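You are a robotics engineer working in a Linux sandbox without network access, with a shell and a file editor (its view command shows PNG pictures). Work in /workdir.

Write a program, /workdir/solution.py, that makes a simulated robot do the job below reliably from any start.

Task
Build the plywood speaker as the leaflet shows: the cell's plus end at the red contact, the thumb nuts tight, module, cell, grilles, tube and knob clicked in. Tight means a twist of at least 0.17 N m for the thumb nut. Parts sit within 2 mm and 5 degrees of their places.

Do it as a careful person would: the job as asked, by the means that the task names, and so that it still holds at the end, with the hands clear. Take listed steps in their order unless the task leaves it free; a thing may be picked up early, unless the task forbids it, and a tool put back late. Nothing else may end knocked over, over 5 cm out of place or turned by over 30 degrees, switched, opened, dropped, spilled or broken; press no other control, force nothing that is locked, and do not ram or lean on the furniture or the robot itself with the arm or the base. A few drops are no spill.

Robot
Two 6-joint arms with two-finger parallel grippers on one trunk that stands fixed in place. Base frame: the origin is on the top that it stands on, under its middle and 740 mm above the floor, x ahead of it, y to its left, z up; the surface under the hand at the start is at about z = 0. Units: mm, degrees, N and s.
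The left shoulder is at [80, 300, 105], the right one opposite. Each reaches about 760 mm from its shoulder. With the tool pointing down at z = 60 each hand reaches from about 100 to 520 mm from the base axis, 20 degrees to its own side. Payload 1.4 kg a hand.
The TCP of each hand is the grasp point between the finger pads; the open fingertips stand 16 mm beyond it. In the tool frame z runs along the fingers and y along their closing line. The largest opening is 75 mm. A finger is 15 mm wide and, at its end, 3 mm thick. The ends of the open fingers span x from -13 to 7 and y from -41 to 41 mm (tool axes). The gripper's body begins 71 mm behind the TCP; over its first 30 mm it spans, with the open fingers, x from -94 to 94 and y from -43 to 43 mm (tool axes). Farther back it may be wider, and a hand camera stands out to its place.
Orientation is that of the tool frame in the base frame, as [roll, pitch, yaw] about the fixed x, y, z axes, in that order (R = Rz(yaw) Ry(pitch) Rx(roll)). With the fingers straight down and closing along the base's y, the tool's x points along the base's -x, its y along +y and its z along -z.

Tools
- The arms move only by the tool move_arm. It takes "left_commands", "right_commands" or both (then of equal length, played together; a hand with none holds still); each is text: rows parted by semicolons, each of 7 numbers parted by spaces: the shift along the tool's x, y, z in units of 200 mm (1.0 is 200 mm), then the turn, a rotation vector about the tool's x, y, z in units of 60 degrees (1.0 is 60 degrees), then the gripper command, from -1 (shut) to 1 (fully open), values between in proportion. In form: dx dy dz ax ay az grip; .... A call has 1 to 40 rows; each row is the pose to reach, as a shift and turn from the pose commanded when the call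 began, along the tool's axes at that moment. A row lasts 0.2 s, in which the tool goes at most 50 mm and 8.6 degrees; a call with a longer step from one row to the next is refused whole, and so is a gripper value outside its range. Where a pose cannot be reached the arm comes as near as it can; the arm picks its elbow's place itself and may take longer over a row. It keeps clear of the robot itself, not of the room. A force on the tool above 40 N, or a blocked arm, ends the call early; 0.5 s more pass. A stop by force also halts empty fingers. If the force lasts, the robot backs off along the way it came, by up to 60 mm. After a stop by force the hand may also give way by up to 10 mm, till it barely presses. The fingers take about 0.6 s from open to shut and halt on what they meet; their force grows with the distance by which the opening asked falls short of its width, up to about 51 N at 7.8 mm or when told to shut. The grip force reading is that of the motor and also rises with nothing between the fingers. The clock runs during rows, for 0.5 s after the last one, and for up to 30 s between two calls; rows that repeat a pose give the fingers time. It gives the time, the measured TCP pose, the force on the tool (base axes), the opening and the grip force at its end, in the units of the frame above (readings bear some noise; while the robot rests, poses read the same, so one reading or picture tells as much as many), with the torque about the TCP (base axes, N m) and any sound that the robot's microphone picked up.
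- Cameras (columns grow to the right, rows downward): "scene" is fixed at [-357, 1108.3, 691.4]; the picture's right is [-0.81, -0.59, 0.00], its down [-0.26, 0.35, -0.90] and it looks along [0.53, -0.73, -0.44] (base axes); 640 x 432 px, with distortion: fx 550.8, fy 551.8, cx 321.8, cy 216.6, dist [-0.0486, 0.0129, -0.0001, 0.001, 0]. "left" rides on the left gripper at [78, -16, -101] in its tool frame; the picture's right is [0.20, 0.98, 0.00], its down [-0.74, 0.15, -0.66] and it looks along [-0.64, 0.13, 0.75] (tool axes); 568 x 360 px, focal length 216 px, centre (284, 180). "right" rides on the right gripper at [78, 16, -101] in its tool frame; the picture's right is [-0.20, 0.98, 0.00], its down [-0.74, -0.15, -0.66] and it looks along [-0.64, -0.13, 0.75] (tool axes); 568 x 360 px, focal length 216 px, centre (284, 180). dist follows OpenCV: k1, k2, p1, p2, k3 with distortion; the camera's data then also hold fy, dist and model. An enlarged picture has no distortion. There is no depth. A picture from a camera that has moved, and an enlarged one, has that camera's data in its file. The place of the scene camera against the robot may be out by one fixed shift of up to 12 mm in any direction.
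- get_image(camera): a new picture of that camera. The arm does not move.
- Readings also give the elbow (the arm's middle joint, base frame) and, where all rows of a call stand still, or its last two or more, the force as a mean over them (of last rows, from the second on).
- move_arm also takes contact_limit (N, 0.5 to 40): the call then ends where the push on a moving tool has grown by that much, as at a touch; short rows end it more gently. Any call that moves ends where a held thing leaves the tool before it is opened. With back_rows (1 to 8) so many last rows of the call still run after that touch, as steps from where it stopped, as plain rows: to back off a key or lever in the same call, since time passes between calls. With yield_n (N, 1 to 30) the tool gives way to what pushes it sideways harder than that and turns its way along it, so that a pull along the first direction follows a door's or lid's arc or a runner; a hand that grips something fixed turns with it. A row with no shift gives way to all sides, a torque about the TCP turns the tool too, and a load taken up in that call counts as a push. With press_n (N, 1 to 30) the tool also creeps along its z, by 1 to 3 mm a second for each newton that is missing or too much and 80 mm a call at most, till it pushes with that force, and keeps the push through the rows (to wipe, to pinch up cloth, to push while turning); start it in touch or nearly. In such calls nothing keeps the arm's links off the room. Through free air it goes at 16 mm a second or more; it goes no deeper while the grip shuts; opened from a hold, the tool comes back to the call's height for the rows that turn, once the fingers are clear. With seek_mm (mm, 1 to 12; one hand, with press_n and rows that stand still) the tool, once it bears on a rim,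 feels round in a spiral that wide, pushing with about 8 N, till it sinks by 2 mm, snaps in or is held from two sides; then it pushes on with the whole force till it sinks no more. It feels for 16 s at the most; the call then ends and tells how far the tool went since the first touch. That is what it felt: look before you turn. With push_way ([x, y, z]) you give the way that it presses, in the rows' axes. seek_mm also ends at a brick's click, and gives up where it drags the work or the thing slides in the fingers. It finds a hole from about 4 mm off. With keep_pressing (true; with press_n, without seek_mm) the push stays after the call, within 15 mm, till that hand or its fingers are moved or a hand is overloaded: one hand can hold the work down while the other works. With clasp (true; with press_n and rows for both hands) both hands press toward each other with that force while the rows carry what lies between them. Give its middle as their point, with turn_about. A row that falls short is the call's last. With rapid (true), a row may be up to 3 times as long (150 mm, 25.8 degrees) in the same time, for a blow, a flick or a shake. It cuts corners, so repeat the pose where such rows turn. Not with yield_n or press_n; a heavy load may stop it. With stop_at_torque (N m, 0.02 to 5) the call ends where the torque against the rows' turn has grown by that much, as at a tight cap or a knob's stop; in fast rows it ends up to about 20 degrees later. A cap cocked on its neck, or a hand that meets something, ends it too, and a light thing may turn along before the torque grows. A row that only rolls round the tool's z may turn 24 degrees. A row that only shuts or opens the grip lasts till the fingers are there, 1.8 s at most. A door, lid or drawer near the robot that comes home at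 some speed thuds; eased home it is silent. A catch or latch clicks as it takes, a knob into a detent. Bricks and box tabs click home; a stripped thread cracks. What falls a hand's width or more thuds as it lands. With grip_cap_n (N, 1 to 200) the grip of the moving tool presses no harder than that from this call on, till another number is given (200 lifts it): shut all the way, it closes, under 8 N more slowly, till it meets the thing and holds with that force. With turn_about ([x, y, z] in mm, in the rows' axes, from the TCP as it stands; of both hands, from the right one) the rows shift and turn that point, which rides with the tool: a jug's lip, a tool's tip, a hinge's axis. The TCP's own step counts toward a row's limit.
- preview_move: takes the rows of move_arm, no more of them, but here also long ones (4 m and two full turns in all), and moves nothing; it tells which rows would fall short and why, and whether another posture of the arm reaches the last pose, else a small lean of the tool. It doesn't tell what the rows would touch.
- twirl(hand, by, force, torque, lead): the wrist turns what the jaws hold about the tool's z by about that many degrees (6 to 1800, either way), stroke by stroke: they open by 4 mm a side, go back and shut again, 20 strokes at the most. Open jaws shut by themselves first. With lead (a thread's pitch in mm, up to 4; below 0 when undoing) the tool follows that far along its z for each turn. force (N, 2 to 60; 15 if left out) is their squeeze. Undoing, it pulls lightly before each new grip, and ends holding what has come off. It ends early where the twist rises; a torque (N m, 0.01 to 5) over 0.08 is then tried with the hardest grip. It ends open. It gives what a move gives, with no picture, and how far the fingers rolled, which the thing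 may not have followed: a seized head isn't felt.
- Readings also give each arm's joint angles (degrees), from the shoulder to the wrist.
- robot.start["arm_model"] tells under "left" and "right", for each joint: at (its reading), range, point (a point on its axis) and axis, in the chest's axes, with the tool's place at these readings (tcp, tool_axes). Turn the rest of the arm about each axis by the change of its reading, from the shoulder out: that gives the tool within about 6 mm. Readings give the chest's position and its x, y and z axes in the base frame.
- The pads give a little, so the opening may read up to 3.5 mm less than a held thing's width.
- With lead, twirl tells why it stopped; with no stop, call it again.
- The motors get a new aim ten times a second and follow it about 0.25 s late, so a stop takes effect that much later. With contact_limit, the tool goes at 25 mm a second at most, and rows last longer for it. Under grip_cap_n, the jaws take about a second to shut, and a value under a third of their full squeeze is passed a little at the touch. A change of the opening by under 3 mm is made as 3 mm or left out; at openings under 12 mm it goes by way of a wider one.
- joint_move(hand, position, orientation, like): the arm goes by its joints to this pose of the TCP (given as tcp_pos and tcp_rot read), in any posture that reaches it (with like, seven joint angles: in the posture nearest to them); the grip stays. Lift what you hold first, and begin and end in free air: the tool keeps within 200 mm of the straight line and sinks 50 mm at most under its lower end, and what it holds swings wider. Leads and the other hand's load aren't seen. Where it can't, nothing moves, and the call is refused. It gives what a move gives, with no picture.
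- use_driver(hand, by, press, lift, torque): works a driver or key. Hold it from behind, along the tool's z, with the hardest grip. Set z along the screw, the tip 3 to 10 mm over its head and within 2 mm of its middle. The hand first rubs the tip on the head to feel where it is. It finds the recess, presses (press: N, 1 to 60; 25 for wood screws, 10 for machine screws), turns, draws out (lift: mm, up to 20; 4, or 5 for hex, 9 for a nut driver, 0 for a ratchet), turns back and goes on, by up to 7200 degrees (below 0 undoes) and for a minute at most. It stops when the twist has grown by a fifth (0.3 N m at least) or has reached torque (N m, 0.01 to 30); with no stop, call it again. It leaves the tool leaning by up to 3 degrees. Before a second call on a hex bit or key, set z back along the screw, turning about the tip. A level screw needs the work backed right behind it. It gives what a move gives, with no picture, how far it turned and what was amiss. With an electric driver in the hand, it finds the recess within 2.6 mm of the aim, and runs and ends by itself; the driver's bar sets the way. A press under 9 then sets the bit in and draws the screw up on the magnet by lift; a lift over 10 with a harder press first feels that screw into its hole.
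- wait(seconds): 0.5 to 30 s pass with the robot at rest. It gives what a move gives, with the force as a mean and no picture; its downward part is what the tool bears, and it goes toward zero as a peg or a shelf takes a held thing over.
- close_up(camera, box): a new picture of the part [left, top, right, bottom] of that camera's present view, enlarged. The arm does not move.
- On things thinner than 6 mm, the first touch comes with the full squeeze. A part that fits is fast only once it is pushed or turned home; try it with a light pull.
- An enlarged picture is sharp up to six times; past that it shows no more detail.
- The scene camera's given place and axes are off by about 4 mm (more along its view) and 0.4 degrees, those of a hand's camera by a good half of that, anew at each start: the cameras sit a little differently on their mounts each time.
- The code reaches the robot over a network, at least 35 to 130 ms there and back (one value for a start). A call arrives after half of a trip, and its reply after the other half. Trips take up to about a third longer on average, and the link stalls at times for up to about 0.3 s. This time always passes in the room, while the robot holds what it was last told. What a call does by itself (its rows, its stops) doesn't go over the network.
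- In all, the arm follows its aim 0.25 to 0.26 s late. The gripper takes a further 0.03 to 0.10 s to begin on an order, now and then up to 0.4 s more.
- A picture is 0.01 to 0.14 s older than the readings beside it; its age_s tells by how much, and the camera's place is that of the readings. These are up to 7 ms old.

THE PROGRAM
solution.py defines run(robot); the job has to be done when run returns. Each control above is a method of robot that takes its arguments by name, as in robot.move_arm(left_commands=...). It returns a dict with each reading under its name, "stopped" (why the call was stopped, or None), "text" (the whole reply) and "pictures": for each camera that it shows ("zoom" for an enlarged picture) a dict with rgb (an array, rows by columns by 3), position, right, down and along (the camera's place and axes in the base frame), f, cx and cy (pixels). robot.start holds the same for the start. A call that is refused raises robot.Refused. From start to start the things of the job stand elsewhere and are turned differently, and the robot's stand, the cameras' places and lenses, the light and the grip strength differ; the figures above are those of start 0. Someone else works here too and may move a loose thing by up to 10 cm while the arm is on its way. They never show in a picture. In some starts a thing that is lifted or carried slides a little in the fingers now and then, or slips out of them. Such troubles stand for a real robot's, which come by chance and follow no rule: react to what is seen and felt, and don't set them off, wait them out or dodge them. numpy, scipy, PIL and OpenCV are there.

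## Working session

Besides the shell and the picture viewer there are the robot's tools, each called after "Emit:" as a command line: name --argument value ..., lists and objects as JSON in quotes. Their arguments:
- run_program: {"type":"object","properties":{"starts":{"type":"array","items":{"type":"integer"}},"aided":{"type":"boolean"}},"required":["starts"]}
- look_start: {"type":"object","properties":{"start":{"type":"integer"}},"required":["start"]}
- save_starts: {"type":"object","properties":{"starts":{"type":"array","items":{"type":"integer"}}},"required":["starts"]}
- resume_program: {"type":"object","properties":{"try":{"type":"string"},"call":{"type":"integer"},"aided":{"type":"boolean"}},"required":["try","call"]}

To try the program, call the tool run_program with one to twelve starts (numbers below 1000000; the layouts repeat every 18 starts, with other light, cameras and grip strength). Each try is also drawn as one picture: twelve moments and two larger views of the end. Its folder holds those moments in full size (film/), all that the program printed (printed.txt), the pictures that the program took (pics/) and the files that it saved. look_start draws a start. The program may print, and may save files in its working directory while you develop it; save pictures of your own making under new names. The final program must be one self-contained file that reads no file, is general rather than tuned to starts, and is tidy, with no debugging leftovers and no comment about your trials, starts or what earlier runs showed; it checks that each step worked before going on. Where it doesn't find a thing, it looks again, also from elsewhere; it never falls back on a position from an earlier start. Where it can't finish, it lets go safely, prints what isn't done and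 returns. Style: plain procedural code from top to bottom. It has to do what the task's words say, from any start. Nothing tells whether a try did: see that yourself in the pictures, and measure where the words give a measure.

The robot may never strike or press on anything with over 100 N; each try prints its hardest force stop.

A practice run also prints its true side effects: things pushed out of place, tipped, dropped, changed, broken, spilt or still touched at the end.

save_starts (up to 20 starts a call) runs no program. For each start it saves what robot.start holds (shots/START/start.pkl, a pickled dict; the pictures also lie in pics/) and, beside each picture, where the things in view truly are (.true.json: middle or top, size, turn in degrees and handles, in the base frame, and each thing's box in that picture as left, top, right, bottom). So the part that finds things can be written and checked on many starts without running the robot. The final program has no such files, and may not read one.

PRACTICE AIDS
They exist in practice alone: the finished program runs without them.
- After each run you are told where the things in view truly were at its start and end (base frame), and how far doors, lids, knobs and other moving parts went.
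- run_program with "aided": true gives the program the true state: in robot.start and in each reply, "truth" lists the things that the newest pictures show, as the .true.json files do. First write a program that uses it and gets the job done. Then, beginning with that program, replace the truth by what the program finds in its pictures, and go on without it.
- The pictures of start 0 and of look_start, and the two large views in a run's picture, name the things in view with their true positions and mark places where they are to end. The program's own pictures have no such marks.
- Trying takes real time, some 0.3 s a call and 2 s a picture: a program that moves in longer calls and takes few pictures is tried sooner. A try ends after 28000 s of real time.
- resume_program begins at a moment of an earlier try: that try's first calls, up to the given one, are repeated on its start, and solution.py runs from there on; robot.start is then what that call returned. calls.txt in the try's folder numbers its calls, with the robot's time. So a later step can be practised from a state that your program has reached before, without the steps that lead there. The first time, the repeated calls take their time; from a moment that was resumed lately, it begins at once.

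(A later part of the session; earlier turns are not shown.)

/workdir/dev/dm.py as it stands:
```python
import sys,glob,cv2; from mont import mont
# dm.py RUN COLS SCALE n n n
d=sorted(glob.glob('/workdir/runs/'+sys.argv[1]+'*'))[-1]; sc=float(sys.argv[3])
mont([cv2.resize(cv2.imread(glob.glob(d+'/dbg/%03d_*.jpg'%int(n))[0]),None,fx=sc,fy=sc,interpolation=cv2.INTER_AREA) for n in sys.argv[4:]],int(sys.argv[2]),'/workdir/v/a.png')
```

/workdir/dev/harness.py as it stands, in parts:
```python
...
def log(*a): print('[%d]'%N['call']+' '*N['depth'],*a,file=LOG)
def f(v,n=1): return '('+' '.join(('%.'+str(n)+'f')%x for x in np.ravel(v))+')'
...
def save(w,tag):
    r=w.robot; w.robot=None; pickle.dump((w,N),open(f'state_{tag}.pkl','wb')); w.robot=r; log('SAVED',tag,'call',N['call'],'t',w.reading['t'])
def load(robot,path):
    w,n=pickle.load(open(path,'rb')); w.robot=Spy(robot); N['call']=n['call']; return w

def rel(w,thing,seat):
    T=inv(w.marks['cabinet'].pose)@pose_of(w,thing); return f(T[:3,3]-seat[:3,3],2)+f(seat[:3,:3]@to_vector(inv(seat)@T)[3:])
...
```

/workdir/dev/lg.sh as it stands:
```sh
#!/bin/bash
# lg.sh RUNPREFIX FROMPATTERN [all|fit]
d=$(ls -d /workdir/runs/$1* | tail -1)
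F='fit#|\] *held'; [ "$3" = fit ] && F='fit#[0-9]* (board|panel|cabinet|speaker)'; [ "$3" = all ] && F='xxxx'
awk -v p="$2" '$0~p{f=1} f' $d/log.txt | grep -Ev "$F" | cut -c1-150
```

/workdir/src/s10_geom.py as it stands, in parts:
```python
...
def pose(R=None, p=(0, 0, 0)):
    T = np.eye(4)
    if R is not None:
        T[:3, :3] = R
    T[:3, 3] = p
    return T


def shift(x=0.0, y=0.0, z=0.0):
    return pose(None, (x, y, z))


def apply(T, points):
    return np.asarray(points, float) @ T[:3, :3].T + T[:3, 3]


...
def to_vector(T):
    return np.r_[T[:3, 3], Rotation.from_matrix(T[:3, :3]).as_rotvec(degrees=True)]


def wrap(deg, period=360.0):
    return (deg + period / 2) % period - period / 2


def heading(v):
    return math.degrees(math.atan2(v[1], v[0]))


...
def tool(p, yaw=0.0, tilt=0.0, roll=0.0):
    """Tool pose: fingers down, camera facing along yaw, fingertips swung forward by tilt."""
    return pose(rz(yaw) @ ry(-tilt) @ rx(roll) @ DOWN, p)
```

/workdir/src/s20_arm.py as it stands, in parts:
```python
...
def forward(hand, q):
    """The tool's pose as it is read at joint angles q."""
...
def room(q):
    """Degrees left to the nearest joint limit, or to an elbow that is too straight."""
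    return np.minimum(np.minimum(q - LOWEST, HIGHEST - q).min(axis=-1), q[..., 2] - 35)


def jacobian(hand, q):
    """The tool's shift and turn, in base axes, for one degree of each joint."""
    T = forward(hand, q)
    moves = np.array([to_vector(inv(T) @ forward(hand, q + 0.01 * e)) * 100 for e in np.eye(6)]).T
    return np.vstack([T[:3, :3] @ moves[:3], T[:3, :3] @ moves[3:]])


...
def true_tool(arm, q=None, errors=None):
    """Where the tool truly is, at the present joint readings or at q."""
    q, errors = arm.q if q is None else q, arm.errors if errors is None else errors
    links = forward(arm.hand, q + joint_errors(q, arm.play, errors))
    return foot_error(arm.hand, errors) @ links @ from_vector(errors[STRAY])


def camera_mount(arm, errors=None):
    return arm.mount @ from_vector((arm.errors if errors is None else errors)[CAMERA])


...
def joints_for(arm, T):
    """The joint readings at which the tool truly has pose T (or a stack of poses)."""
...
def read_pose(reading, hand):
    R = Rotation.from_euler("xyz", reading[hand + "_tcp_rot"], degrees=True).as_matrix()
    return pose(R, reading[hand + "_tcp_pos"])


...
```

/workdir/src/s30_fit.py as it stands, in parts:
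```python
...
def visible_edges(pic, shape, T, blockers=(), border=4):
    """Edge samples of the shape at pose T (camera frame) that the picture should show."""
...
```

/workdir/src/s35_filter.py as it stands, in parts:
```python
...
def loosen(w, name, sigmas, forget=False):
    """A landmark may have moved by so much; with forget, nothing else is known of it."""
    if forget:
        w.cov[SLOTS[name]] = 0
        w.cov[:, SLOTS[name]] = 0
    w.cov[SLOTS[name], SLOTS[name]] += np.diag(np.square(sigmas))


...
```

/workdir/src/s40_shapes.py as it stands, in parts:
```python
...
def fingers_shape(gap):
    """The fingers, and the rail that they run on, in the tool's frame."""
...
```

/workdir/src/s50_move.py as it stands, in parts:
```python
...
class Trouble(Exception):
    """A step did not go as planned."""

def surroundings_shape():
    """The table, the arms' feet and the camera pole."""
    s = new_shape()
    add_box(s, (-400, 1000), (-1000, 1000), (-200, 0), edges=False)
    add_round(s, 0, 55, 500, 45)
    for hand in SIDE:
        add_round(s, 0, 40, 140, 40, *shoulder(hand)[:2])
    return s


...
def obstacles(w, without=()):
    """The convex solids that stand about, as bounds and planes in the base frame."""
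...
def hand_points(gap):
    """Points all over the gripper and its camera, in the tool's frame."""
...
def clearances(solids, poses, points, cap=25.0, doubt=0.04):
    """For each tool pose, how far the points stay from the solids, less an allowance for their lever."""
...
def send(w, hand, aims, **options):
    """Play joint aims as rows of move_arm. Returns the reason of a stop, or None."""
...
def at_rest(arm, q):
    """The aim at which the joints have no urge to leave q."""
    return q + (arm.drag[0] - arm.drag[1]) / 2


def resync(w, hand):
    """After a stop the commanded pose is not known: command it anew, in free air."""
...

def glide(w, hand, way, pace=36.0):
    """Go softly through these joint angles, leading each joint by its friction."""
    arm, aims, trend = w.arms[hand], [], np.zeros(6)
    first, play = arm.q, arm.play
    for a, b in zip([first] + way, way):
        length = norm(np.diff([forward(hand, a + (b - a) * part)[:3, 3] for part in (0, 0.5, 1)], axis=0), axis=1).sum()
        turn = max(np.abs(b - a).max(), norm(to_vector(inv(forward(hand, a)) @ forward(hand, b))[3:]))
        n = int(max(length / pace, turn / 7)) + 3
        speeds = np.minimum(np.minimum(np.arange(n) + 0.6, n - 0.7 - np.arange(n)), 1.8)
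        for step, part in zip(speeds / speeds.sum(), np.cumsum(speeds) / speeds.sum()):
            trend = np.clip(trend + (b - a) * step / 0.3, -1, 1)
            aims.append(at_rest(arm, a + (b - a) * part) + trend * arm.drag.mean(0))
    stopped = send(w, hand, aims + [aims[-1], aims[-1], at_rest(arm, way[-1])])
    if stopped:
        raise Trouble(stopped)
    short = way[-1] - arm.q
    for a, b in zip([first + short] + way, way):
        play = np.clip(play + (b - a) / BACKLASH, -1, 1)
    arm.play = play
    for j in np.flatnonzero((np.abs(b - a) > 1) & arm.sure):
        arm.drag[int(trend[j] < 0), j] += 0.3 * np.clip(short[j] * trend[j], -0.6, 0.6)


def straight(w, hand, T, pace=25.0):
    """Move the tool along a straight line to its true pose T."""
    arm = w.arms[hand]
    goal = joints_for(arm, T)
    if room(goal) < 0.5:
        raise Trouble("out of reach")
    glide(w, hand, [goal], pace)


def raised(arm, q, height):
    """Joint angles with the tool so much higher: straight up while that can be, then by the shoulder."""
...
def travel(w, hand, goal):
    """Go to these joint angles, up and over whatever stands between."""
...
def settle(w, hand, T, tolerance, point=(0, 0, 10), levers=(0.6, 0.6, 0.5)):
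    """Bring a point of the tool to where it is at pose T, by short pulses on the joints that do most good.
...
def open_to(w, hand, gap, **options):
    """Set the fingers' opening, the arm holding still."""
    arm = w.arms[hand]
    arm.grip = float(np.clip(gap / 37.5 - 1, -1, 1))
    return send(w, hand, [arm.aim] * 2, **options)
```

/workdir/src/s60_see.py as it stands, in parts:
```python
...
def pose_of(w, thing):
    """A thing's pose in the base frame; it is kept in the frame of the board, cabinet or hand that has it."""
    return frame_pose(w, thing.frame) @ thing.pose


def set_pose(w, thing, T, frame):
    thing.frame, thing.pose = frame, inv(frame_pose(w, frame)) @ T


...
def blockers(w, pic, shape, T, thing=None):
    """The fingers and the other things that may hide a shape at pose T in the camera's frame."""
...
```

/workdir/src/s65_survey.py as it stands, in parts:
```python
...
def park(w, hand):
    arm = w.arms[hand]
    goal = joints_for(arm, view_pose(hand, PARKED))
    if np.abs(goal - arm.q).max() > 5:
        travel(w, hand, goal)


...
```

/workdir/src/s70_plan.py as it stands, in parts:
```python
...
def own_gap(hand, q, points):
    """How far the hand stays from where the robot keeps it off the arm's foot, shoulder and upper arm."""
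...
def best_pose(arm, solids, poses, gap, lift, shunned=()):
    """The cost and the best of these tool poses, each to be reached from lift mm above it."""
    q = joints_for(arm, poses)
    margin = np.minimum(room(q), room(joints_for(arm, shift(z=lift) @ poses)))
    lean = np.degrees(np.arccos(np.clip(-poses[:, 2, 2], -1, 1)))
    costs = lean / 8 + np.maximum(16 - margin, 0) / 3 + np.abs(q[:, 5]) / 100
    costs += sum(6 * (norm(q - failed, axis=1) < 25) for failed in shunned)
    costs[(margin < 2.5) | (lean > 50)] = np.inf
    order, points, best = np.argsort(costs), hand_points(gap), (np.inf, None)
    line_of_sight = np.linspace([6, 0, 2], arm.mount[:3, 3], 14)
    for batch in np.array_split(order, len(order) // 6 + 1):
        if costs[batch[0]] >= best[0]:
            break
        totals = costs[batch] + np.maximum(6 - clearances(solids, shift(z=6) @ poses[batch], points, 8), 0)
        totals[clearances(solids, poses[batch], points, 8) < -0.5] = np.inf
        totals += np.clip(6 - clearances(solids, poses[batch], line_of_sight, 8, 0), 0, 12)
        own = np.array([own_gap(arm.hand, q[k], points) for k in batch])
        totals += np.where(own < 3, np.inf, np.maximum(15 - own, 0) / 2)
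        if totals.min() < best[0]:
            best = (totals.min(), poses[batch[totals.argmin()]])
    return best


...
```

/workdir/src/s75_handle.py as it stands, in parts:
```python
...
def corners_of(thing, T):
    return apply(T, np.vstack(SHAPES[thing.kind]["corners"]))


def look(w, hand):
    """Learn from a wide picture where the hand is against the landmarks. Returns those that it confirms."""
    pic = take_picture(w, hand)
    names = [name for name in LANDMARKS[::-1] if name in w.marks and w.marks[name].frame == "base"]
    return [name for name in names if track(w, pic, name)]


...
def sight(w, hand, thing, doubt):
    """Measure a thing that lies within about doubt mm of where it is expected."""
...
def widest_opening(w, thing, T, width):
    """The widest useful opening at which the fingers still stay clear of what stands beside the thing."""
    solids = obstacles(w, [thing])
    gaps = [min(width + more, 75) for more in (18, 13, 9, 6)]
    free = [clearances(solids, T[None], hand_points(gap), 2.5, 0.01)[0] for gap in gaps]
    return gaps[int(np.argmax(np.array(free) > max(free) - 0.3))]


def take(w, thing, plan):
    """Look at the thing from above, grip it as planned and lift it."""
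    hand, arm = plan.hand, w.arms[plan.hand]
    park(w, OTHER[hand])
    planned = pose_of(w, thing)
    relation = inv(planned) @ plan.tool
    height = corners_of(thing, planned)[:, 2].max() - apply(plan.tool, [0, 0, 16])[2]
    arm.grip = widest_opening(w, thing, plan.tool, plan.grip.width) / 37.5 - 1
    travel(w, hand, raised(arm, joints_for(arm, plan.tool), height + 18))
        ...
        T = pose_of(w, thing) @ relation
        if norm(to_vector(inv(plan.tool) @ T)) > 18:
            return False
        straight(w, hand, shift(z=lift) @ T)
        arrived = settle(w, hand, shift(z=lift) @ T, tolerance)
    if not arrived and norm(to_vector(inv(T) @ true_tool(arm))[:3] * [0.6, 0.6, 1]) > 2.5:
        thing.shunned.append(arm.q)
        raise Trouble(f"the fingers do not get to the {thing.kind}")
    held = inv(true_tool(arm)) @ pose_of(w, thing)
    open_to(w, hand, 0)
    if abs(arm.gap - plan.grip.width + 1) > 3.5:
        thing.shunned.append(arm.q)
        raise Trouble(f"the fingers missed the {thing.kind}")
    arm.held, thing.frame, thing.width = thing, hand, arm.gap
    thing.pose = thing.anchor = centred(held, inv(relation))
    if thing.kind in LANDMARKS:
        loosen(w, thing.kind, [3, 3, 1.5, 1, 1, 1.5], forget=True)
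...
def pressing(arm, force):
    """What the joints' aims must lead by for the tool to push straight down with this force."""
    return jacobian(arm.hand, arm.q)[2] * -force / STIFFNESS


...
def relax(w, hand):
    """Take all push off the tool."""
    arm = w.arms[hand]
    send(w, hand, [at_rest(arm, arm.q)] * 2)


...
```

```bash
cd /workdir; python - <<'E'
p='src/s75_handle.py'; s=open(p).read()
a=s.index('def take('); b=s.index('    held = inv(true_tool(arm)) @ pose_of(w, thing)')
s=s[:a]+'''def share_in_view(w, arm, thing, T):
    """How much of what the camera could show of a thing it would show with the tool at pose T."""
    pic = {"camera": T @ camera_mount(arm), "f": 216, "cx": 284, "cy": 180, "rgb": np.empty((360, 568)),
           "fingers": (fingers_shape(75), inv(camera_mount(arm)), 0.8)}
    shape, seen = SHAPES[thing.kind], inv(pic["camera"]) @ pose_of(w, thing)
    shown = visible_edges(pic, shape, seen, blockers(w, pic, shape, seen, thing)[1:])[0]
    return len(shown) / max(len(visible_edges(dict(pic, f=20), shape, seen)[0]), 1)


def vantage(w, arm, thing, q):
    """Joint angles near q from which the camera sees the thing past what stands beside it."""
    T, solids, choices = true_tool(arm, q), obstacles(w), []
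    for x, y, z in ((0, 0, 0), (-25, 0, 10), (-50, 0, 25), (0, 40, 25), (0, -40, 25), (-30, 40, 45), (-30, -40, 45)):
        U = shift(z=z) @ T @ shift(x, y)
        if not choices or room(joints_for(arm, U)) > 2 and clearances(solids, U[None], hand_points(75))[0] > 6:
            choices.append((min(share_in_view(w, arm, thing, U), 0.8) - 0.01 * len(choices), joints_for(arm, U)))
    return q if thing.kind in LANDMARKS else max(choices, key=lambda choice: choice[0])[1]


def take(w, thing, plan):
    """Look at the thing from above, grip it as planned and lift it. False: it lies elsewhere than planned."""
    hand, arm = plan.hand, w.arms[plan.hand]
    park(w, OTHER[hand])
    planned = pose_of(w, thing)
    relation = inv(planned) @ plan.tool
    height = corners_of(thing, planned)[:, 2].max() - apply(plan.tool, [0, 0, 16])[2]
    arm.grip = widest_opening(w, thing, plan.tool, plan.grip.width) / 37.5 - 1
    above = raised(arm, joints_for(arm, plan.tool), height + 18)
    travel(w, hand, vantage(w, arm, thing, above))
    for lift, doubt, tolerance in ((min(height + 3, 16), 5, 1.5), (0, 1.5, 0.8)):
        in_view = lift or thing.kind in LANDMARKS or share_in_view(w, arm, thing, true_tool(arm)) > 0.6
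        if in_view and not sight(w, hand, thing, doubt):
            raise Gone(thing)
        T = pose_of(w, thing) @ relation
        if norm(to_vector(inv(plan.tool) @ T)) > 18:
            return False
        if lift and norm(true_tool(arm)[:2, 3] - T[:2, 3]) > 20:
            travel(w, hand, raised(arm, joints_for(arm, T), height + 18))
        straight(w, hand, shift(z=lift) @ T)
        arrived = settle(w, hand, shift(z=lift) @ T, tolerance)
    if not arrived and norm(to_vector(inv(T) @ true_tool(arm))[:3] * [0.6, 0.6, 1]) > 2.5:
        thing.shunned.append(arm.q)
        raise Trouble(f"the fingers do not get to the {thing.kind}")
'''+s[b:]
open(p,'w').write(s)
p='src/s50_move.py'; s=open(p).read()
s=s.replace('''def surroundings_shape''','''class Gone(Trouble):
    """A thing is not where it was thought to be."""

    def __init__(self, thing):
        super().__init__(f"the {thing.kind} is not where it was")
        self.thing = thing


def surroundings_shape''',1)
open(p,'w').write(s)
p='src/s70_plan.py'; s=open(p).read()
s=s.replace("np.clip(6 - clearances(solids, poses[batch], line_of_sight, 8, 0), 0, 12)","np.clip(6 - clearances(solids, poses[batch], line_of_sight, 8, 0), 0, 7)")
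open(p,'w').write(s)
E
```

```text
(no output)
```

Emit:
resume_program --try "022_start0" --call 270

```text
start 0: the program ran to its end; ended at 441 s after 47 calls; force stops 0; side effects: none; picture: runs/025_start0/film.png
truly, at the start (base frame, mm): speaker cabinet middle [260.0, 123.0, 49.0], turned -90.0 degrees; speaker front panel middle [410.0, 123.0, 24.0], turned -90.0 degrees; partition middle [340.0, 323.0, 34.0], turned -90.0 degrees; loudspeaker driver middle [448.0, 323.0, 28.0], turned -90.0 degrees; partition middle [340.0, 383.0, 34.0], turned -90.0 degrees; loudspeaker driver middle [466.0, 523.0, 21.0], turned 174.0 degrees; amplifier module middle [230.0, 328.0, 39.0], turned -90.0 degrees; rechargeable cell middle [230.0, 418.0, 22.0], turned -90.0 degrees; thumb nut middle [242.0, -172.0, 19.0], turned -127.0 degrees; thumb nut middle [306.0, -183.0, 19.0], turned -146.0 degrees; grille middle [464.0, -64.0, 16.0], turned -161.0 degrees; grille middle [492.0, -192.0, 16.0], turned 109.0 degrees; round knob middle [360.0, -160.0, 19.0], turned 16.0 degrees; folded grey t-shirt middle [364.0, -441.0, 29.0], turned -89.0 degrees; folded grey t-shirt middle [381.0, -436.0, 9.0], turned -91.0 degrees; project board middle [340.0, 123.0, 12.0], turned -90.0 degrees
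truly, at the end (base frame, mm): speaker cabinet middle [232.0, 118.0, 49.0], turned -87.0 degrees; speaker front panel middle [232.0, 119.0, 74.0], turned -87.0 degrees; loudspeaker driver middle [448.0, 323.0, 28.0], turned -90.0 degrees; partition middle [229.0, 162.0, 48.0], turned -87.0 degrees; loudspeaker driver middle [466.0, 523.0, 21.0], turned 174.0 degrees; thumb nut middle [184.0, 239.0, 88.0], turned 130.0 degrees; thumb nut middle [242.0, -172.0, 19.0], turned -126.0 degrees; thumb nut middle [306.0, -183.0, 19.0], turned -146.0 degrees; grille middle [464.0, -64.0, 16.0], turned -161.0 degrees; grille middle [492.0, -192.0, 16.0], turned 109.0 degrees; bass tube middle [350.0, -82.0, 26.0], turned -90.0 degrees; round knob middle [360.0, -160.0, 19.0], turned 16.0 degrees; folded grey t-shirt middle [364.0, -441.0, 29.0], turned -89.0 degrees; project board middle [340.0, 123.0, 12.0], turned -90.0 degrees; folded grey t-shirt middle [381.0, -436.0, 9.0], turned -91.0 degrees; banana plug middle [154.0, -502.0, 6.0], turned 0.0 degrees
```

```bash
cd /workdir; cut -c1-400 runs/025*/log.txt | grep -Ev 'fit#[0-9]* (board|speaker)|elbow|chest|^right_' | head -120
```

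```text
[270] PLAN nut (254 -38 24) left cost 8.8 lean 4 stop None t=344
[271] travel left (261.0 -86.2 87.1) q (64 47 47 84 86 -17) miss (0.0 -0.2 0.3 -0.1 0.1 0.1)
[273] fit#2 nut z4.0 e0.71 c1.00 n96 s1.5 d (-1.0 -3.2 -0.0) (4.4 2.7 -0.2)
[273] fit#3 nut z4.0 e0.72 c1.00 n98 s1.2 d (-0.1 0.6 0.7) (-0.2 -0.1 0.0)
[274] travel left (250.3 -41.2 57.5) q (63 36 71 73 87 -18) miss (0.1 0.4 0.3 -0.3 -0.0 0.2)
[275] settle True tol 1.5 (-0.9 -0.4 -0.2) (0.1 0.0 0.0)
[279] settle True tol 0.8 (-0.1 -0.5 0.6) (-0.1 -0.3 -0.0)
[280] open_to 0 gap 20.7 force 51
[282]  fit#4 nut z4.5 e0.43 c0.91 n25 s1.1 d (-0.2 0.0 -0.3) (0.7 0.1 0.0)
[282]  fit#5 nut z4.5 e0.54 c0.91 n33 s1.2 d (0.5 -2.2 -2.8) (2.4 -0.2 0.0)
[282] held (-1.8 0.2 8.4) z (-0.044 -0.009 -0.999) gap 20.7
[283] travel left (199.4 245.8 122.2) q (20 -20 121 77 88 2) miss (0.2 -0.6 -0.0 -0.0 0.5 -0.1)
[285]   fit#9 nut z3.5 e0.78 c1.00 n67 s0.5 d (-0.1 0.1 0.1) (0.0 0.3 0.0)
[285]  held (-1.6 0.2 8.3) z (-0.048 -0.008 -0.999) gap 20.7
[285] watch (-1.27 0.87 24.18)(0.4 0.3 -0.3)
[293] settle True tol 0.45 (0.3 0.0 -0.5) (0.4 0.5 -1.6)
[295]   fit#13 nut z3.5 e0.80 c1.00 n69 s0.7 d (-0.3 0.1 0.3) (0.0 0.2 0.0)
[295]  held (-1.5 0.1 8.1) z (-0.047 -0.008 -0.999) gap 20.7
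[295] watch (0.60 -0.06 12.24)(0.5 -0.0 -1.7)
[296] settle True tol 0.45 (0.2 -0.2 -0.3) (0.4 0.6 -2.3)
[298]   fit#17 nut z3.5 e0.80 c1.00 n68 s0.7 d (-0.2 0.1 0.2) (0.0 0.3 -0.0)
[298]  held (-1.5 0.1 8.1) z (-0.048 -0.008 -0.999) gap 20.7
[298] watch (0.24 0.11 12.26)(0.4 -0.0 -2.3)
[299]  dip 5.0 (200.0 244.5 106.1) (-1.1 0.6 -0.6)
[300]  sink (1.5) (199.9 244.5 102.0) F (1.2 -0.9 3.0) clicks 2
[301]  sink (1.5) (199.7 244.6 101.7) F (1.3 -1.6 7.6) clicks 2
[302]  shake (0.7 3.0) (199.8 244.7 101.9) F (-0.3 -0.6 2.0) clicks 2
[303]  sink (1.5) (199.8 244.6 101.7) F (0.8 -2.4 6.8) clicks 2
[304]  shake (1.2 3.0) (200.0 245.0 101.9) F (-0.8 -2.4 2.3) clicks 2
[305]  sink (1.5) (199.8 244.8 101.7) F (-0.3 -0.9 7.4) clicks 2
[306]  shake (1.7 3.0) (199.8 245.1 101.9) F (0.0 -2.0 3.1) clicks 2
[307]  sink (1.5) (199.8 244.7 101.6) F (0.5 0.5 8.6) clicks 2
[310]    fit#21 nut z3.5 e0.71 c1.00 n60 s1.3 d (-0.2 0.0 0.1) (-0.3 -1.0 -0.0)
[310]    fit#22 nut z3.5 e0.86 c1.00 n72 s0.6 d (-0.3 -0.0 0.8) (1.3 2.9 0.0)
[310]   held (-1.5 0.0 7.5) z (-0.099 -0.015 -0.995) gap 20.7
[310]  watch (0.09 0.97 4.37)(-2.3 1.3 -0.1)
[310] lower_in False
[311] snap 23 rest
[311] SAVED nut call 311 t 403.8
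[312]    ! twirl the grip shut on nothing [] t: 437.7
left_tcp_pos: [205.7, 243.7, 102.7]
left_tcp_rot: [-175.7, 3.0, -121.3]
left_ft_force: [0.2, 0.1, 0.9]
left_mean force: [0.13, 0.84, 1.05]
left_moment: [-0.03, -0.01, -0.04]
left_finger_gap: 0.0
left_finger_force: 0.0
left_joint angles: [7.5, -28.0, 0.0, 130.4, 72.5, 91.1, 66.0]
fingers rolled: 290.0
strokes: 3
stopped: the grip shut on nothing
[312] tool (208.7 246.5 102.8) (7.3 -28.1 130.4 72.5 91.0 65.9)
[314] snap 26 tw
[314] tool in cab (-125.6 -32.1 32.7)
[315]    ! twirl the jaws are shut, and hold nothing [] t: 440.4
left_tcp_pos: [205.6, 243.6, 102.5]
left_tcp_rot: [-175.8, 3.0, -121.3]
left_ft_force: [-0.5, 0.9, -0.5]
left_mean force: [0.27, 0.69, 0.88]
left_moment: [0.0, -0.03, -0.01]
left_finger_gap: 0.0
left_finger_force: 0.1
left_joint angles: [7.5, -28.0, 0.0, 130.4, 72.6, 91.1, 66.0]
fingers rolled: 0.0
strokes: 0
stopped: the jaws are shut, and hold nothing
[315] tool (209.0 247.0 102.9) (7.4 -28.0 130.4 72.5 91.0 65.9)
[317] snap 29 tw
[317] tool in cab (-125.7 -32.0 32.4)
```

```bash
cd /workdir/dev; python dm.py 025 2 0.8 3 17 23 26
```

```text
(no output)
```

View /workdir/v/a.png

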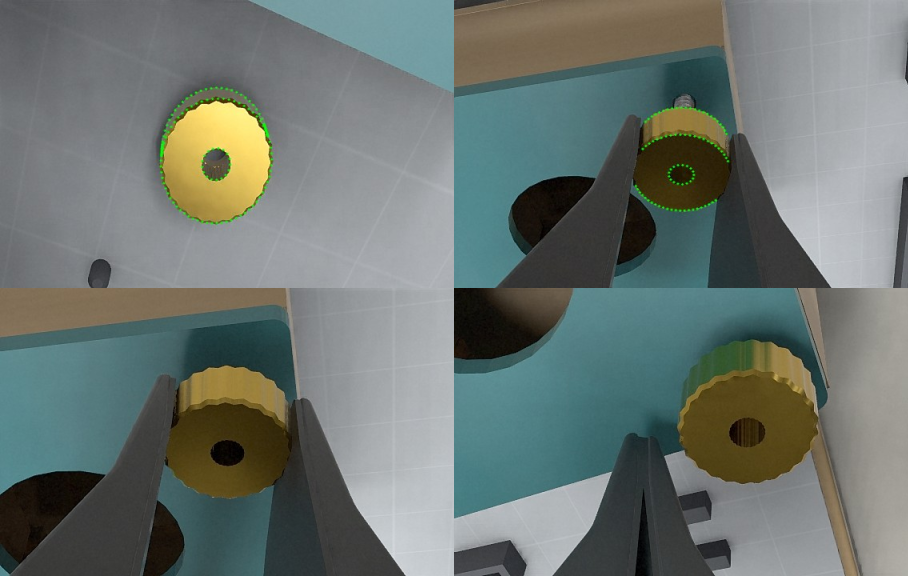

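```bash
cd /workdir
python - <<'E'
p='src/s50_move.py'; s=open(p).read()
a=s.index('def glide('); b=s.index('def straight(')
s=s[:a]+'''def eased(n):
    """So many shares of a way that starts and ends softly."""
    speeds = np.minimum(np.minimum(np.arange(n) + 0.6, n - 0.7 - np.arange(n)), 1.8)
    return np.cumsum(speeds) / speeds.sum()


def follow(w, hand, path, extra=0.0, **options):
    """Go through these joint angles, one a row, leading each joint by its friction."""
    arm, aims, trend = w.arms[hand], [], np.zeros(6)
    first, play = arm.q, arm.play
    for step, q in zip(np.diff([first] + path, axis=0), path):
        trend = np.clip(trend + step / 0.3, -1, 1)
        aims.append(at_rest(arm, q) + trend * arm.drag.mean(0) + extra)
    stopped = send(w, hand, aims + [aims[-1], aims[-1], at_rest(arm, path[-1])], **options)
    if stopped:
        return stopped
    short = path[-1] - arm.q
    for step in np.diff([first + short] + path, axis=0):
        play = np.clip(play + step / BACKLASH, -1, 1)
    arm.play = play
    for j in np.flatnonzero((np.abs(path[-1] - path[max(len(path) - 5, 0)]) > 0.8) & arm.sure & (not options)):
        arm.drag[int(trend[j] < 0), j] += 0.3 * np.clip(short[j] * trend[j], -0.6, 0.6)
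    return None


def glide(w, hand, way, pace=36.0):
    """Go softly to each of these joint angles in turn."""
    path = []
    for a, b in zip([w.arms[hand].q] + way, way):
        length = norm(np.diff([forward(hand, a + (b - a) * part)[:3, 3] for part in (0, 0.5, 1)], axis=0), axis=1).sum()
        turn = max(np.abs(b - a).max(), norm(to_vector(inv(forward(hand, a)) @ forward(hand, b))[3:]))
        path += [a + (b - a) * part for part in eased(int(max(length / pace, turn / 7)) + 3)]
    stopped = follow(w, hand, path)
    if stopped:
        raise Trouble(stopped)


'''+s[b:]
open(p,'w').write(s)
open('src/s85_nuts.py','w').write('''# ---------------------------------------------------------------- screwing the nuts down

def turned(axis, T, angle):
    """Tool pose T turned clockwise, as seen from above, about the z axis of a pose."""
    return axis @ pose(rz(-angle)) @ inv(axis) @ T


def free_turn(arm, axis, T, way):
    """How far the tool can turn from pose T about the axis, clockwise (1) or back (-1)."""
    angle, points = 0, hand_points(40)
    while angle < 150:
        q = joints_for(arm, turned(axis, T, way * (angle + 5)))
        if room(q) < 8 or abs(q[5]) > 100 or own_gap(arm.hand, q, points) < 8:
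            break
        angle += 5
    return angle


def sweep(w, hand, axis, T, angle, pace, drop=0.0, force=0.0, **options):
    """Turn the tool from pose T about the axis, following a thread down by drop and bearing on it."""
    arm = w.arms[hand]
    path = [joints_for(arm, shift(z=-drop * part) @ turned(axis, T, angle * part)) for part in eased(int(abs(angle) / pace) + 3)]
    return follow(w, hand, path, pressing(arm, force), **options)
''')
E
cat > solution.py <<'E'
import sys; sys.path.insert(0,'/workdir/dev')
from harness import *
def run(robot):
    w=load(robot,'/workdir/runs/025_start0/state_nut.pkl'); N['pkl']=1; N['verbose']=1
    h='left'; arm=w.arms[h]; th=arm.held; cab=w.marks['cabinet']; seat=JOBS[5].seat
    lib.relax(w,h); set_pose(w,th,pose_of(w,th),'cabinet'); arm.held=None; T=true_tool(arm)
    for k in range(7):
        axis=pose(cab.pose[:3,:3],pose_of(w,th)[:3,3]); a=free_turn(arm,axis,T,1)
        s=lib.sweep(w,h,axis,T,a,7.5,a/360,2.0,stop_at_torque=0.2)
        log('sweep',a,s,f(arm.q),'F',f(w.reading[h+'_ft_force']),'M',f(w.reading[h+'_moment'],2),'t',w.reading['t'])
        lib.open_to(w,h,38)
        if s: resync(w,h)
        T=true_tool(arm); b=free_turn(arm,axis,T,-1); lib.sweep(w,h,axis,T,-b,7.5); yaw=heading(true_tool(arm)[:3,0])-180
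        loosen(w,'cabinet',[1,1,0,0,0,.5]); lib.sight(w,h,th,1.5); log('NUT',rel(w,th,seat),'cab',f(cab.pose[:3,3]),'%.2f'%heading(cab.pose[:3,0]))
        T=tool(pose_of(w,th)[:3,3]+[0,0,5],yaw); lib.settle(w,h,T,0.6,(0,0,10),(.3,.3,.02)); T=true_tool(arm); lib.open_to(w,h,0)
E
```

```text
(no output)
```

Emit:
resume_program --try "025_start0" --call 311

```text
start 0: the program ran to its end; ended at 530 s after 56 calls; force stops 0; side effects: sp nut0 is still touched; picture: runs/026_start0/film.png
truly, at the start (base frame, mm): speaker cabinet middle [260.0, 123.0, 49.0], turned -90.0 degrees; speaker front panel middle [410.0, 123.0, 24.0], turned -90.0 degrees; partition middle [340.0, 323.0, 34.0], turned -90.0 degrees; loudspeaker driver middle [448.0, 323.0, 28.0], turned -90.0 degrees; partition middle [340.0, 383.0, 34.0], turned -90.0 degrees; loudspeaker driver middle [466.0, 523.0, 21.0], turned 174.0 degrees; amplifier module middle [230.0, 328.0, 39.0], turned -90.0 degrees; rechargeable cell middle [230.0, 418.0, 22.0], turned -90.0 degrees; thumb nut middle [242.0, -172.0, 19.0], turned -127.0 degrees; thumb nut middle [306.0, -183.0, 19.0], turned -146.0 degrees; grille middle [464.0, -64.0, 16.0], turned -161.0 degrees; grille middle [492.0, -192.0, 16.0], turned 109.0 degrees; round knob middle [360.0, -160.0, 19.0], turned 16.0 degrees; folded grey t-shirt middle [364.0, -441.0, 29.0], turned -89.0 degrees; folded grey t-shirt middle [381.0, -436.0, 9.0], turned -91.0 degrees; project board middle [340.0, 123.0, 12.0], turned -90.0 degrees
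truly, at the end (base frame, mm): speaker cabinet middle [238.0, 121.0, 49.0], turned -91.0 degrees; speaker front panel middle [238.0, 121.0, 74.0], turned -91.0 degrees; loudspeaker driver middle [448.0, 323.0, 28.0], turned -90.0 degrees; loudspeaker driver middle [466.0, 523.0, 21.0], turned 174.0 degrees; amplifier module middle [214.0, 122.0, 69.0], turned -91.0 degrees; thumb nut middle [200.0, 245.0, 86.0], turned 112.0 degrees; thumb nut middle [242.0, -172.0, 19.0], turned -127.0 degrees; thumb nut middle [306.0, -183.0, 19.0], turned -146.0 degrees; grille middle [464.0, -64.0, 16.0], turned -161.0 degrees; grille middle [492.0, -192.0, 16.0], turned 109.0 degrees; bass tube middle [350.0, -82.0, 26.0], turned -90.0 degrees; round knob middle [360.0, -160.0, 19.0], turned 16.0 degrees; folded grey t-shirt middle [364.0, -441.0, 29.0], turned -89.0 degrees; project board middle [340.0, 123.0, 12.0], turned -90.0 degrees; folded grey t-shirt middle [381.0, -436.0, 9.0], turned -91.0 degrees; banana plug middle [154.0, -502.0, 6.0], turned 0.0 degrees
```

```bash
cd /workdir; dev/lg.sh 026 . | grep -v open_to
```

```text
[313] sweep 110 None (32.3 -28.1 130.5 79.5 84.5 -95.5) F (-1.4 -0.2 -0.2) M (-0.06 -0.14 0.04) t 410.6
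[317] NUT (-0.49 1.01 3.77)(-0.7 1.4 149.9) cab (243.2 122.9 70.5) -88.94
[319] settle True tol 0.6 (-0.3 -0.2 -0.1) (0.3 0.3 -0.3)
[321] sweep 150 None (37.2 -29.6 132.4 77.6 88.1 -91.5) F (1.5 0.2 -0.7) M (-0.06 0.17 0.02) t 429.2
[325] NUT (-0.28 0.77 3.66)(-0.7 0.6 149.9) cab (243.3 122.9 70.5) -89.19
[326] settle True tol 0.6 (0.2 -0.0 0.4) (0.0 -0.1 1.1)
[328] sweep 150 None (36.7 -29.1 132.2 77.8 88.1 -90.6) F (-0.9 0.3 0.0) M (-0.06 -0.19 0.01) t 445.5
[332] NUT (-0.01 -0.08 3.38)(-0.9 1.3 149.9) cab (245.1 125.0 70.5) -88.64
[334] settle True tol 0.6 (-0.1 -0.3 -0.0) (0.4 -0.1 -1.6)
[336] sweep 150 None (36.5 -30.0 132.7 77.7 88.2 -92.3) F (1.6 0.9 0.3) M (-0.06 0.13 0.05) t 463.5
[340] NUT (-0.25 0.38 2.63)(-0.9 0.9 149.9) cab (244.9 125.5 70.5) -88.78
[342] settle True tol 0.6 (0.1 -0.2 -0.1) (0.4 0.7 2.1)
[344] sweep 150 None (36.5 -30.0 132.9 77.0 88.4 -90.0) F (-0.3 0.0 1.0) M (-0.07 0.16 0.05) t 482.0
[348] NUT (0.09 0.47 2.92)(-1.6 3.7 149.8) cab (245.0 125.5 70.5) -88.93
[350] settle True tol 0.6 (0.3 0.1 -0.0) (0.2 0.6 2.5)
[352] sweep 150 None (36.9 -29.3 132.5 76.8 88.4 -87.3) F (0.2 0.3 -0.1) M (0.05 0.15 0.03) t 500.1
[356] NUT (-0.96 0.82 2.04)(-0.8 1.0 149.9) cab (244.8 124.2 70.5) -89.27
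[358] settle True tol 0.6 (0.2 -0.1 -0.5) (0.5 1.3 2.1)
[360] sweep 150 None (37.4 -29.3 133.0 75.9 89.0 -84.9) F (-0.4 0.7 0.3) M (0.03 0.20 0.06) t 518.6
[364] NUT (-0.86 0.73 1.40)(-0.9 0.7 149.9) cab (245.5 124.2 70.6) -89.36
[366] settle True tol 0.6 (0.3 -0.0 0.3) (0.5 0.9 0.8)
```

```bash
cd /workdir; sed -i 's/while angle < 150:/while angle < 220:/' src/s85_nuts.py; cat > solution.py <<'E'
import sys; sys.path.insert(0,'/workdir/dev')
from harness import *
def run(robot):
    w=load(robot,'/workdir/runs/025_start0/state_nut.pkl'); N['verbose']=1
    h='left'; arm=w.arms[h]; th=arm.held; cab=w.marks['cabinet']; seat=JOBS[5].seat
    lib.relax(w,h); set_pose(w,th,pose_of(w,th),'cabinet'); arm.held=None; T=true_tool(arm)
    for k in range(16):
        axis=pose(cab.pose[:3,:3],pose_of(w,th)[:3,3]); a=free_turn(arm,axis,T,1); save(w,'s%d'%k); q0=arm.q
        s=lib.sweep(w,h,axis,T,a,7.5,a/450,2.0,stop_at_torque=0.15)
        log('sweep',a,s,f(q0,0),f(arm.q),'F',f(w.reading[h+'_ft_force']),'M',f(w.reading[h+'_moment'],2),'t',w.reading['t'])
        lib.open_to(w,h,38)
        if s: resync(w,h)
        T=true_tool(arm); b=free_turn(arm,axis,T,-1); lib.sweep(w,h,axis,T,-b,7.5); yaw=heading(true_tool(arm)[:3,0])-180
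        loosen(w,'cabinet',[1,1,0,0,0,.5]); lib.sight(w,h,th,1.5); log('NUT',rel(w,th,seat),'cab',f(cab.pose[:3,3]),'%.2f'%heading(cab.pose[:3,0]))
        T=tool(pose_of(w,th)[:3,3]+[0,0,5],yaw); lib.settle(w,h,T,0.6,(0,0,10),(.3,.3,.02)); T=true_tool(arm); lib.open_to(w,h,0)
        if s and k>5: break
    save(w,'near')
E
```

```text
(no output)
```

Emit:
resume_program --try "025_start0" --call 311

```text
start 0: the program ran to its end; ended at 666 s after 106 calls; force stops 0; side effects: sp nut0 is still touched; picture: runs/027_start0/film.png
truly, at the start (base frame, mm): speaker cabinet middle [260.0, 123.0, 49.0], turned -90.0 degrees; speaker front panel middle [410.0, 123.0, 24.0], turned -90.0 degrees; partition middle [340.0, 323.0, 34.0], turned -90.0 degrees; loudspeaker driver middle [448.0, 323.0, 28.0], turned -90.0 degrees; partition middle [340.0, 383.0, 34.0], turned -90.0 degrees; loudspeaker driver middle [466.0, 523.0, 21.0], turned 174.0 degrees; amplifier module middle [230.0, 328.0, 39.0], turned -90.0 degrees; rechargeable cell middle [230.0, 418.0, 22.0], turned -90.0 degrees; thumb nut middle [242.0, -172.0, 19.0], turned -127.0 degrees; thumb nut middle [306.0, -183.0, 19.0], turned -146.0 degrees; grille middle [464.0, -64.0, 16.0], turned -161.0 degrees; grille middle [492.0, -192.0, 16.0], turned 109.0 degrees; round knob middle [360.0, -160.0, 19.0], turned 16.0 degrees; folded grey t-shirt middle [364.0, -441.0, 29.0], turned -89.0 degrees; folded grey t-shirt middle [381.0, -436.0, 9.0], turned -91.0 degrees; project board middle [340.0, 123.0, 12.0], turned -90.0 degrees
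truly, at the end (base frame, mm): speaker cabinet middle [239.0, 121.0, 49.0], turned -92.0 degrees; speaker front panel middle [239.0, 121.0, 74.0], turned -92.0 degrees; loudspeaker driver middle [448.0, 323.0, 28.0], turned -90.0 degrees; loudspeaker driver middle [466.0, 523.0, 21.0], turned 174.0 degrees; thumb nut middle [203.0, 245.0, 84.0], turned 36.0 degrees; thumb nut middle [242.0, -172.0, 19.0], turned -127.0 degrees; thumb nut middle [306.0, -183.0, 19.0], turned -146.0 degrees; grille middle [464.0, -64.0, 16.0], turned -161.0 degrees; grille middle [492.0, -192.0, 16.0], turned 109.0 degrees; bass tube middle [350.0, -82.0, 26.0], turned -90.0 degrees; round knob middle [360.0, -160.0, 19.0], turned 16.0 degrees; folded grey t-shirt middle [364.0, -441.0, 29.0], turned -89.0 degrees; project board middle [340.0, 123.0, 12.0], turned -90.0 degrees; folded grey t-shirt middle [381.0, -436.0, 9.0], turned -91.0 degrees; banana plug middle [154.0, -502.0, 6.0], turned 0.0 degrees; banana plug middle [116.0, -502.0, 6.0], turned 0.0 degrees
```

```bash
cd /workdir; dev/lg.sh 027 . | grep -Ev 'open_to|settle' | cut -c1-170 | tail -32
```

```text
[320] SAVED s1 call 320 t 424.0
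[322] sweep 220 None (4 -28 132 78 89 91) (36.8 -30.2 132.5 78.3 87.6 -95.9) F (0.1 0.2 0.6) M (-0.10 0.03 0.03) t 433.9
[327] NUT (-0.47 0.32 3.08)(-2.1 -2.6 149.9) cab (243.2 122.7 70.5) -88.91
[330] SAVED s2 call 330 t 447.9
[332] sweep 220 None (4 -28 132 78 89 91) (36.5 -30.9 133.2 77.6 87.7 -96.0) F (0.0 -1.6 -0.2) M (-0.03 0.10 0.08) t 459.4
[337] NUT (-0.47 0.32 3.08)(-2.1 -2.6 149.9) cab (243.3 122.8 70.5) -89.27
[340] SAVED s3 call 340 t 474.0
[342] sweep 220 None (4 -28 132 78 89 90) (36.3 -30.7 133.1 77.9 88.1 -97.7) F (-0.8 -1.6 0.4) M (0.22 0.17 0.01) t 484.7
[347] NUT (-0.47 0.32 3.08)(-2.1 -2.6 149.9) cab (244.1 122.8 70.5) -89.24
[350] SAVED s4 call 350 t 499.8
[352] sweep 220 None (4 -28 132 77 89 89) (36.5 -30.7 133.1 78.0 88.2 -97.9) F (-0.6 -1.4 -0.1) M (0.00 0.14 0.04) t 510.9
[357] NUT (-0.20 0.40 2.26)(-3.9 -0.6 149.9) cab (244.1 122.9 70.5) -89.32
[359] SAVED s5 call 359 t 523.7
[361] sweep 220 None (5 -27 131 78 89 90) (35.4 -30.9 133.5 77.4 87.7 -98.8) F (1.3 -0.5 0.3) M (0.10 0.15 0.03) t 535.6
[366] NUT (-0.20 0.40 2.26)(-3.9 -0.6 149.9) cab (244.1 123.2 70.5) -89.57
[368] SAVED s6 call 368 t 548.6
[370] sweep 220 None (4 -27 132 78 89 92) (35.8 -30.3 133.1 77.3 87.9 -96.5) F (1.6 0.7 -0.3) M (-0.03 0.13 0.00) t 559.8
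[375] NUT (-0.20 0.40 2.26)(-3.9 -0.6 149.9) cab (244.6 123.4 70.5) -89.85
[378] SAVED s7 call 378 t 574.5
[380] sweep 220 None (4 -27 132 77 89 91) (35.6 -30.4 133.4 77.0 88.2 -96.7) F (-0.5 -0.8 1.0) M (0.02 0.14 0.08) t 585.1
[385] NUT (-0.20 0.40 2.26)(-3.9 -0.6 149.9) cab (245.7 123.2 70.5) -89.80
[389] SAVED s8 call 389 t 602.1
[391] sweep 220 None (4 -27 132 77 89 90) (35.9 -29.9 133.1 77.0 88.8 -96.4) F (-0.7 1.1 -0.1) M (-0.02 0.09 0.08) t 612.9
[396] NUT (-0.84 0.00 0.21)(-3.5 -1.4 149.9) cab (246.3 123.5 70.4) -89.81
[400] SAVED s9 call 400 t 627.9
[402] sweep 220 None (3 -26 132 77 89 91) (35.1 -30.5 133.8 76.3 87.9 -97.2) F (1.4 0.0 -0.1) M (0.13 0.18 -0.01) t 639.0
[407] NUT (-0.93 -0.19 -0.47)(-3.5 -0.5 149.9) cab (246.9 123.8 70.4) -90.07
[409] SAVED s10 call 409 t 652.6
[410]    ! move_arm stopped in row 13 (left hand): the torque grew by the amount asked; the commanded pose is now the measured one [] 
[410] sweep 220 stopped in row 13 (left hand): the torque grew by the amount asked; the commanded pose is now the measured one (3 -27 132 76 89 91) (1
[415] NUT (-0.91 -0.20 -0.55)(-3.3 -1.3 149.9) cab (246.6 123.7 70.4) -90.14
[417] SAVED near call 417 t 665.9
```

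```bash
cd /workdir; dev/lg.sh 027 . fit | grep -E 'fit#' | cut -c1-120 | sed -n '3,12p'; grep -A1 'torque grew' runs/027*/log.txt | tail -1 | cut -c130-; cd dev; python dm.py 027 2 0.7 $(grep -oE 'fit#[0-9]+ nut' ../runs/027*/log.txt | sed -n '5,6p' | grep -oE '[0-9]+')
```

```text
[327] fit#7 nut z4.5 e0.61 c0.77 n84 s0.8 d (-0.5 -0.3 -0.5) (-1.1 -1.4 0.0)
[327] fit#8 nut z4.5 e0.54 c0.79 n74 s1.4 d (-0.3 0.3 -0.1) (-0.7 -0.2 0.0)
[337] fit#11 nut z4.5 e0.58 c0.72 n80 s0.3 d (0.1 -0.1 -0.1) (-0.5 0.9 -0.0)
[337] fit#12 nut z4.5 e0.53 c0.74 n73 s1.7 d (-0.4 0.7 -0.7) (-0.6 -0.3 0.0)
[347] fit#15 nut z4.5 e0.57 c0.78 n79 s0.6 d (-0.1 -0.0 -0.8) (-0.5 1.8 -0.1)
[347] fit#16 nut z4.5 e0.54 c0.77 n75 s2.1 d (0.1 0.7 -0.5) (-0.9 0.3 -0.0)
[357] fit#19 nut z4.5 e0.62 c0.78 n85 s0.7 d (0.1 -0.3 -0.8) (-0.9 1.8 -0.1)
[357] fit#20 nut z4.5 e0.55 c0.79 n75 s1.8 d (-0.2 0.5 -0.4) (-0.7 -0.4 0.0)
[366] fit#23 nut z4.5 e0.58 c0.73 n80 s0.3 d (0.2 0.0 -0.6) (0.3 -0.3 0.0)
[366] fit#24 nut z4.5 e0.54 c0.79 n74 s1.6 d (0.1 -1.1 0.9) (0.4 -0.1 -0.0)
```

View /workdir/v/a.png

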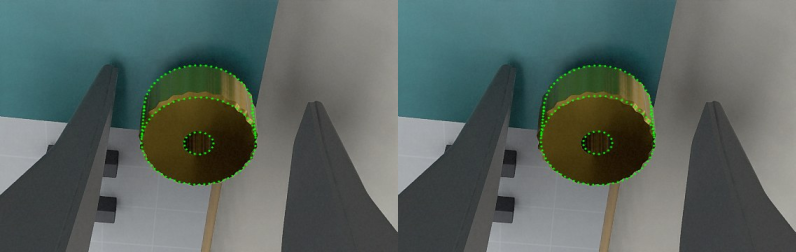

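```bash
cd /workdir; cat > solution.py <<'E'
import sys; sys.path.insert(0,'/workdir/dev')
from harness import *
def run(robot):
    w=load(robot,'/workdir/runs/027_start0/state_near.pkl')
    h='left'; arm=w.arms[h]; cab=w.marks['cabinet']; T0=true_tool(arm); R0=read_pose(w.reading,h); y0=heading(cab.pose[:3,0])
    def twist(M):
        J=jacobian(h,arm.q); dq=np.radians(J[5])*(-M*1000)/STIFFNESS
        dq[5]+=np.sign(dq[5])*0.75
        lib.send(w,h,[at_rest(arm,arm.q)+dq]*5); r=w.reading
        log('M %.2f'%M,'turn %.2f'%wrap(heading(true_tool(arm)[:3,0])-heading(T0[:3,0])),'lag',f(arm.aim-arm.q,2),'F',f(r[h+'_ft_force']),'Mz',r[h+'_moment'][2],'p',f(true_tool(arm)[:3,3]-T0[:3,3]),[t for t in r.get('truth',[]) if 'nut' in t['name']][:1] if M==0.1 else '')
    for M in (0.05,0.1,0.15,0.2,0.2,0.25,0.25,0.3,0.3,0.3,0.4,0.4,0.4,0.5,0.5,0.5): twist(M)
    lib.relax(w,h); lib.look(w,h); log('cab turned %.2f'%(heading(cab.pose[:3,0])-y0))
    for M in (-.05,-.1,-.15,-.2,-.2,-.25,-.25,-.3,-.3,-.4,-.4): twist(M)
    lib.relax(w,h); lib.look(w,h); log('cab turned %.2f'%(heading(cab.pose[:3,0])-y0))
E
```

```text
(no output)
```

Emit:
resume_program --try "027_start0" --call 417

```text
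start 0: the program ran to its end; ended at 713 s after 31 calls; force stops 0; side effects: sp nut0 is still touched; picture: runs/028_start0/film.png
truly, at the start (base frame, mm): speaker cabinet middle [260.0, 123.0, 49.0], turned -90.0 degrees; speaker front panel middle [410.0, 123.0, 24.0], turned -90.0 degrees; partition middle [340.0, 323.0, 34.0], turned -90.0 degrees; loudspeaker driver middle [448.0, 323.0, 28.0], turned -90.0 degrees; partition middle [340.0, 383.0, 34.0], turned -90.0 degrees; loudspeaker driver middle [466.0, 523.0, 21.0], turned 174.0 degrees; amplifier module middle [230.0, 328.0, 39.0], turned -90.0 degrees; rechargeable cell middle [230.0, 418.0, 22.0], turned -90.0 degrees; thumb nut middle [242.0, -172.0, 19.0], turned -127.0 degrees; thumb nut middle [306.0, -183.0, 19.0], turned -146.0 degrees; grille middle [464.0, -64.0, 16.0], turned -161.0 degrees; grille middle [492.0, -192.0, 16.0], turned 109.0 degrees; round knob middle [360.0, -160.0, 19.0], turned 16.0 degrees; folded grey t-shirt middle [364.0, -441.0, 29.0], turned -89.0 degrees; folded grey t-shirt middle [381.0, -436.0, 9.0], turned -91.0 degrees; project board middle [340.0, 123.0, 12.0], turned -90.0 degrees
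truly, at the end (base frame, mm): speaker cabinet middle [239.0, 121.0, 49.0], turned -91.0 degrees; speaker front panel middle [239.0, 121.0, 74.0], turned -91.0 degrees; loudspeaker driver middle [448.0, 323.0, 28.0], turned -90.0 degrees; loudspeaker driver middle [466.0, 523.0, 21.0], turned 174.0 degrees; thumb nut middle [202.0, 245.0, 84.0], turned 38.0 degrees; thumb nut middle [242.0, -172.0, 19.0], turned -126.0 degrees; thumb nut middle [306.0, -183.0, 19.0], turned -146.0 degrees; grille middle [464.0, -64.0, 16.0], turned -161.0 degrees; grille middle [492.0, -192.0, 16.0], turned 109.0 degrees; bass tube middle [350.0, -82.0, 26.0], turned -90.0 degrees; round knob middle [360.0, -160.0, 19.0], turned 16.0 degrees; folded grey t-shirt middle [364.0, -441.0, 29.0], turned -89.0 degrees; project board middle [340.0, 123.0, 12.0], turned -90.0 degrees; folded grey t-shirt middle [381.0, -436.0, 9.0], turned -91.0 degrees; banana plug middle [154.0, -502.0, 6.0], turned 0.0 degrees; banana plug middle [116.0, -502.0, 6.0], turned 0.0 degrees
```

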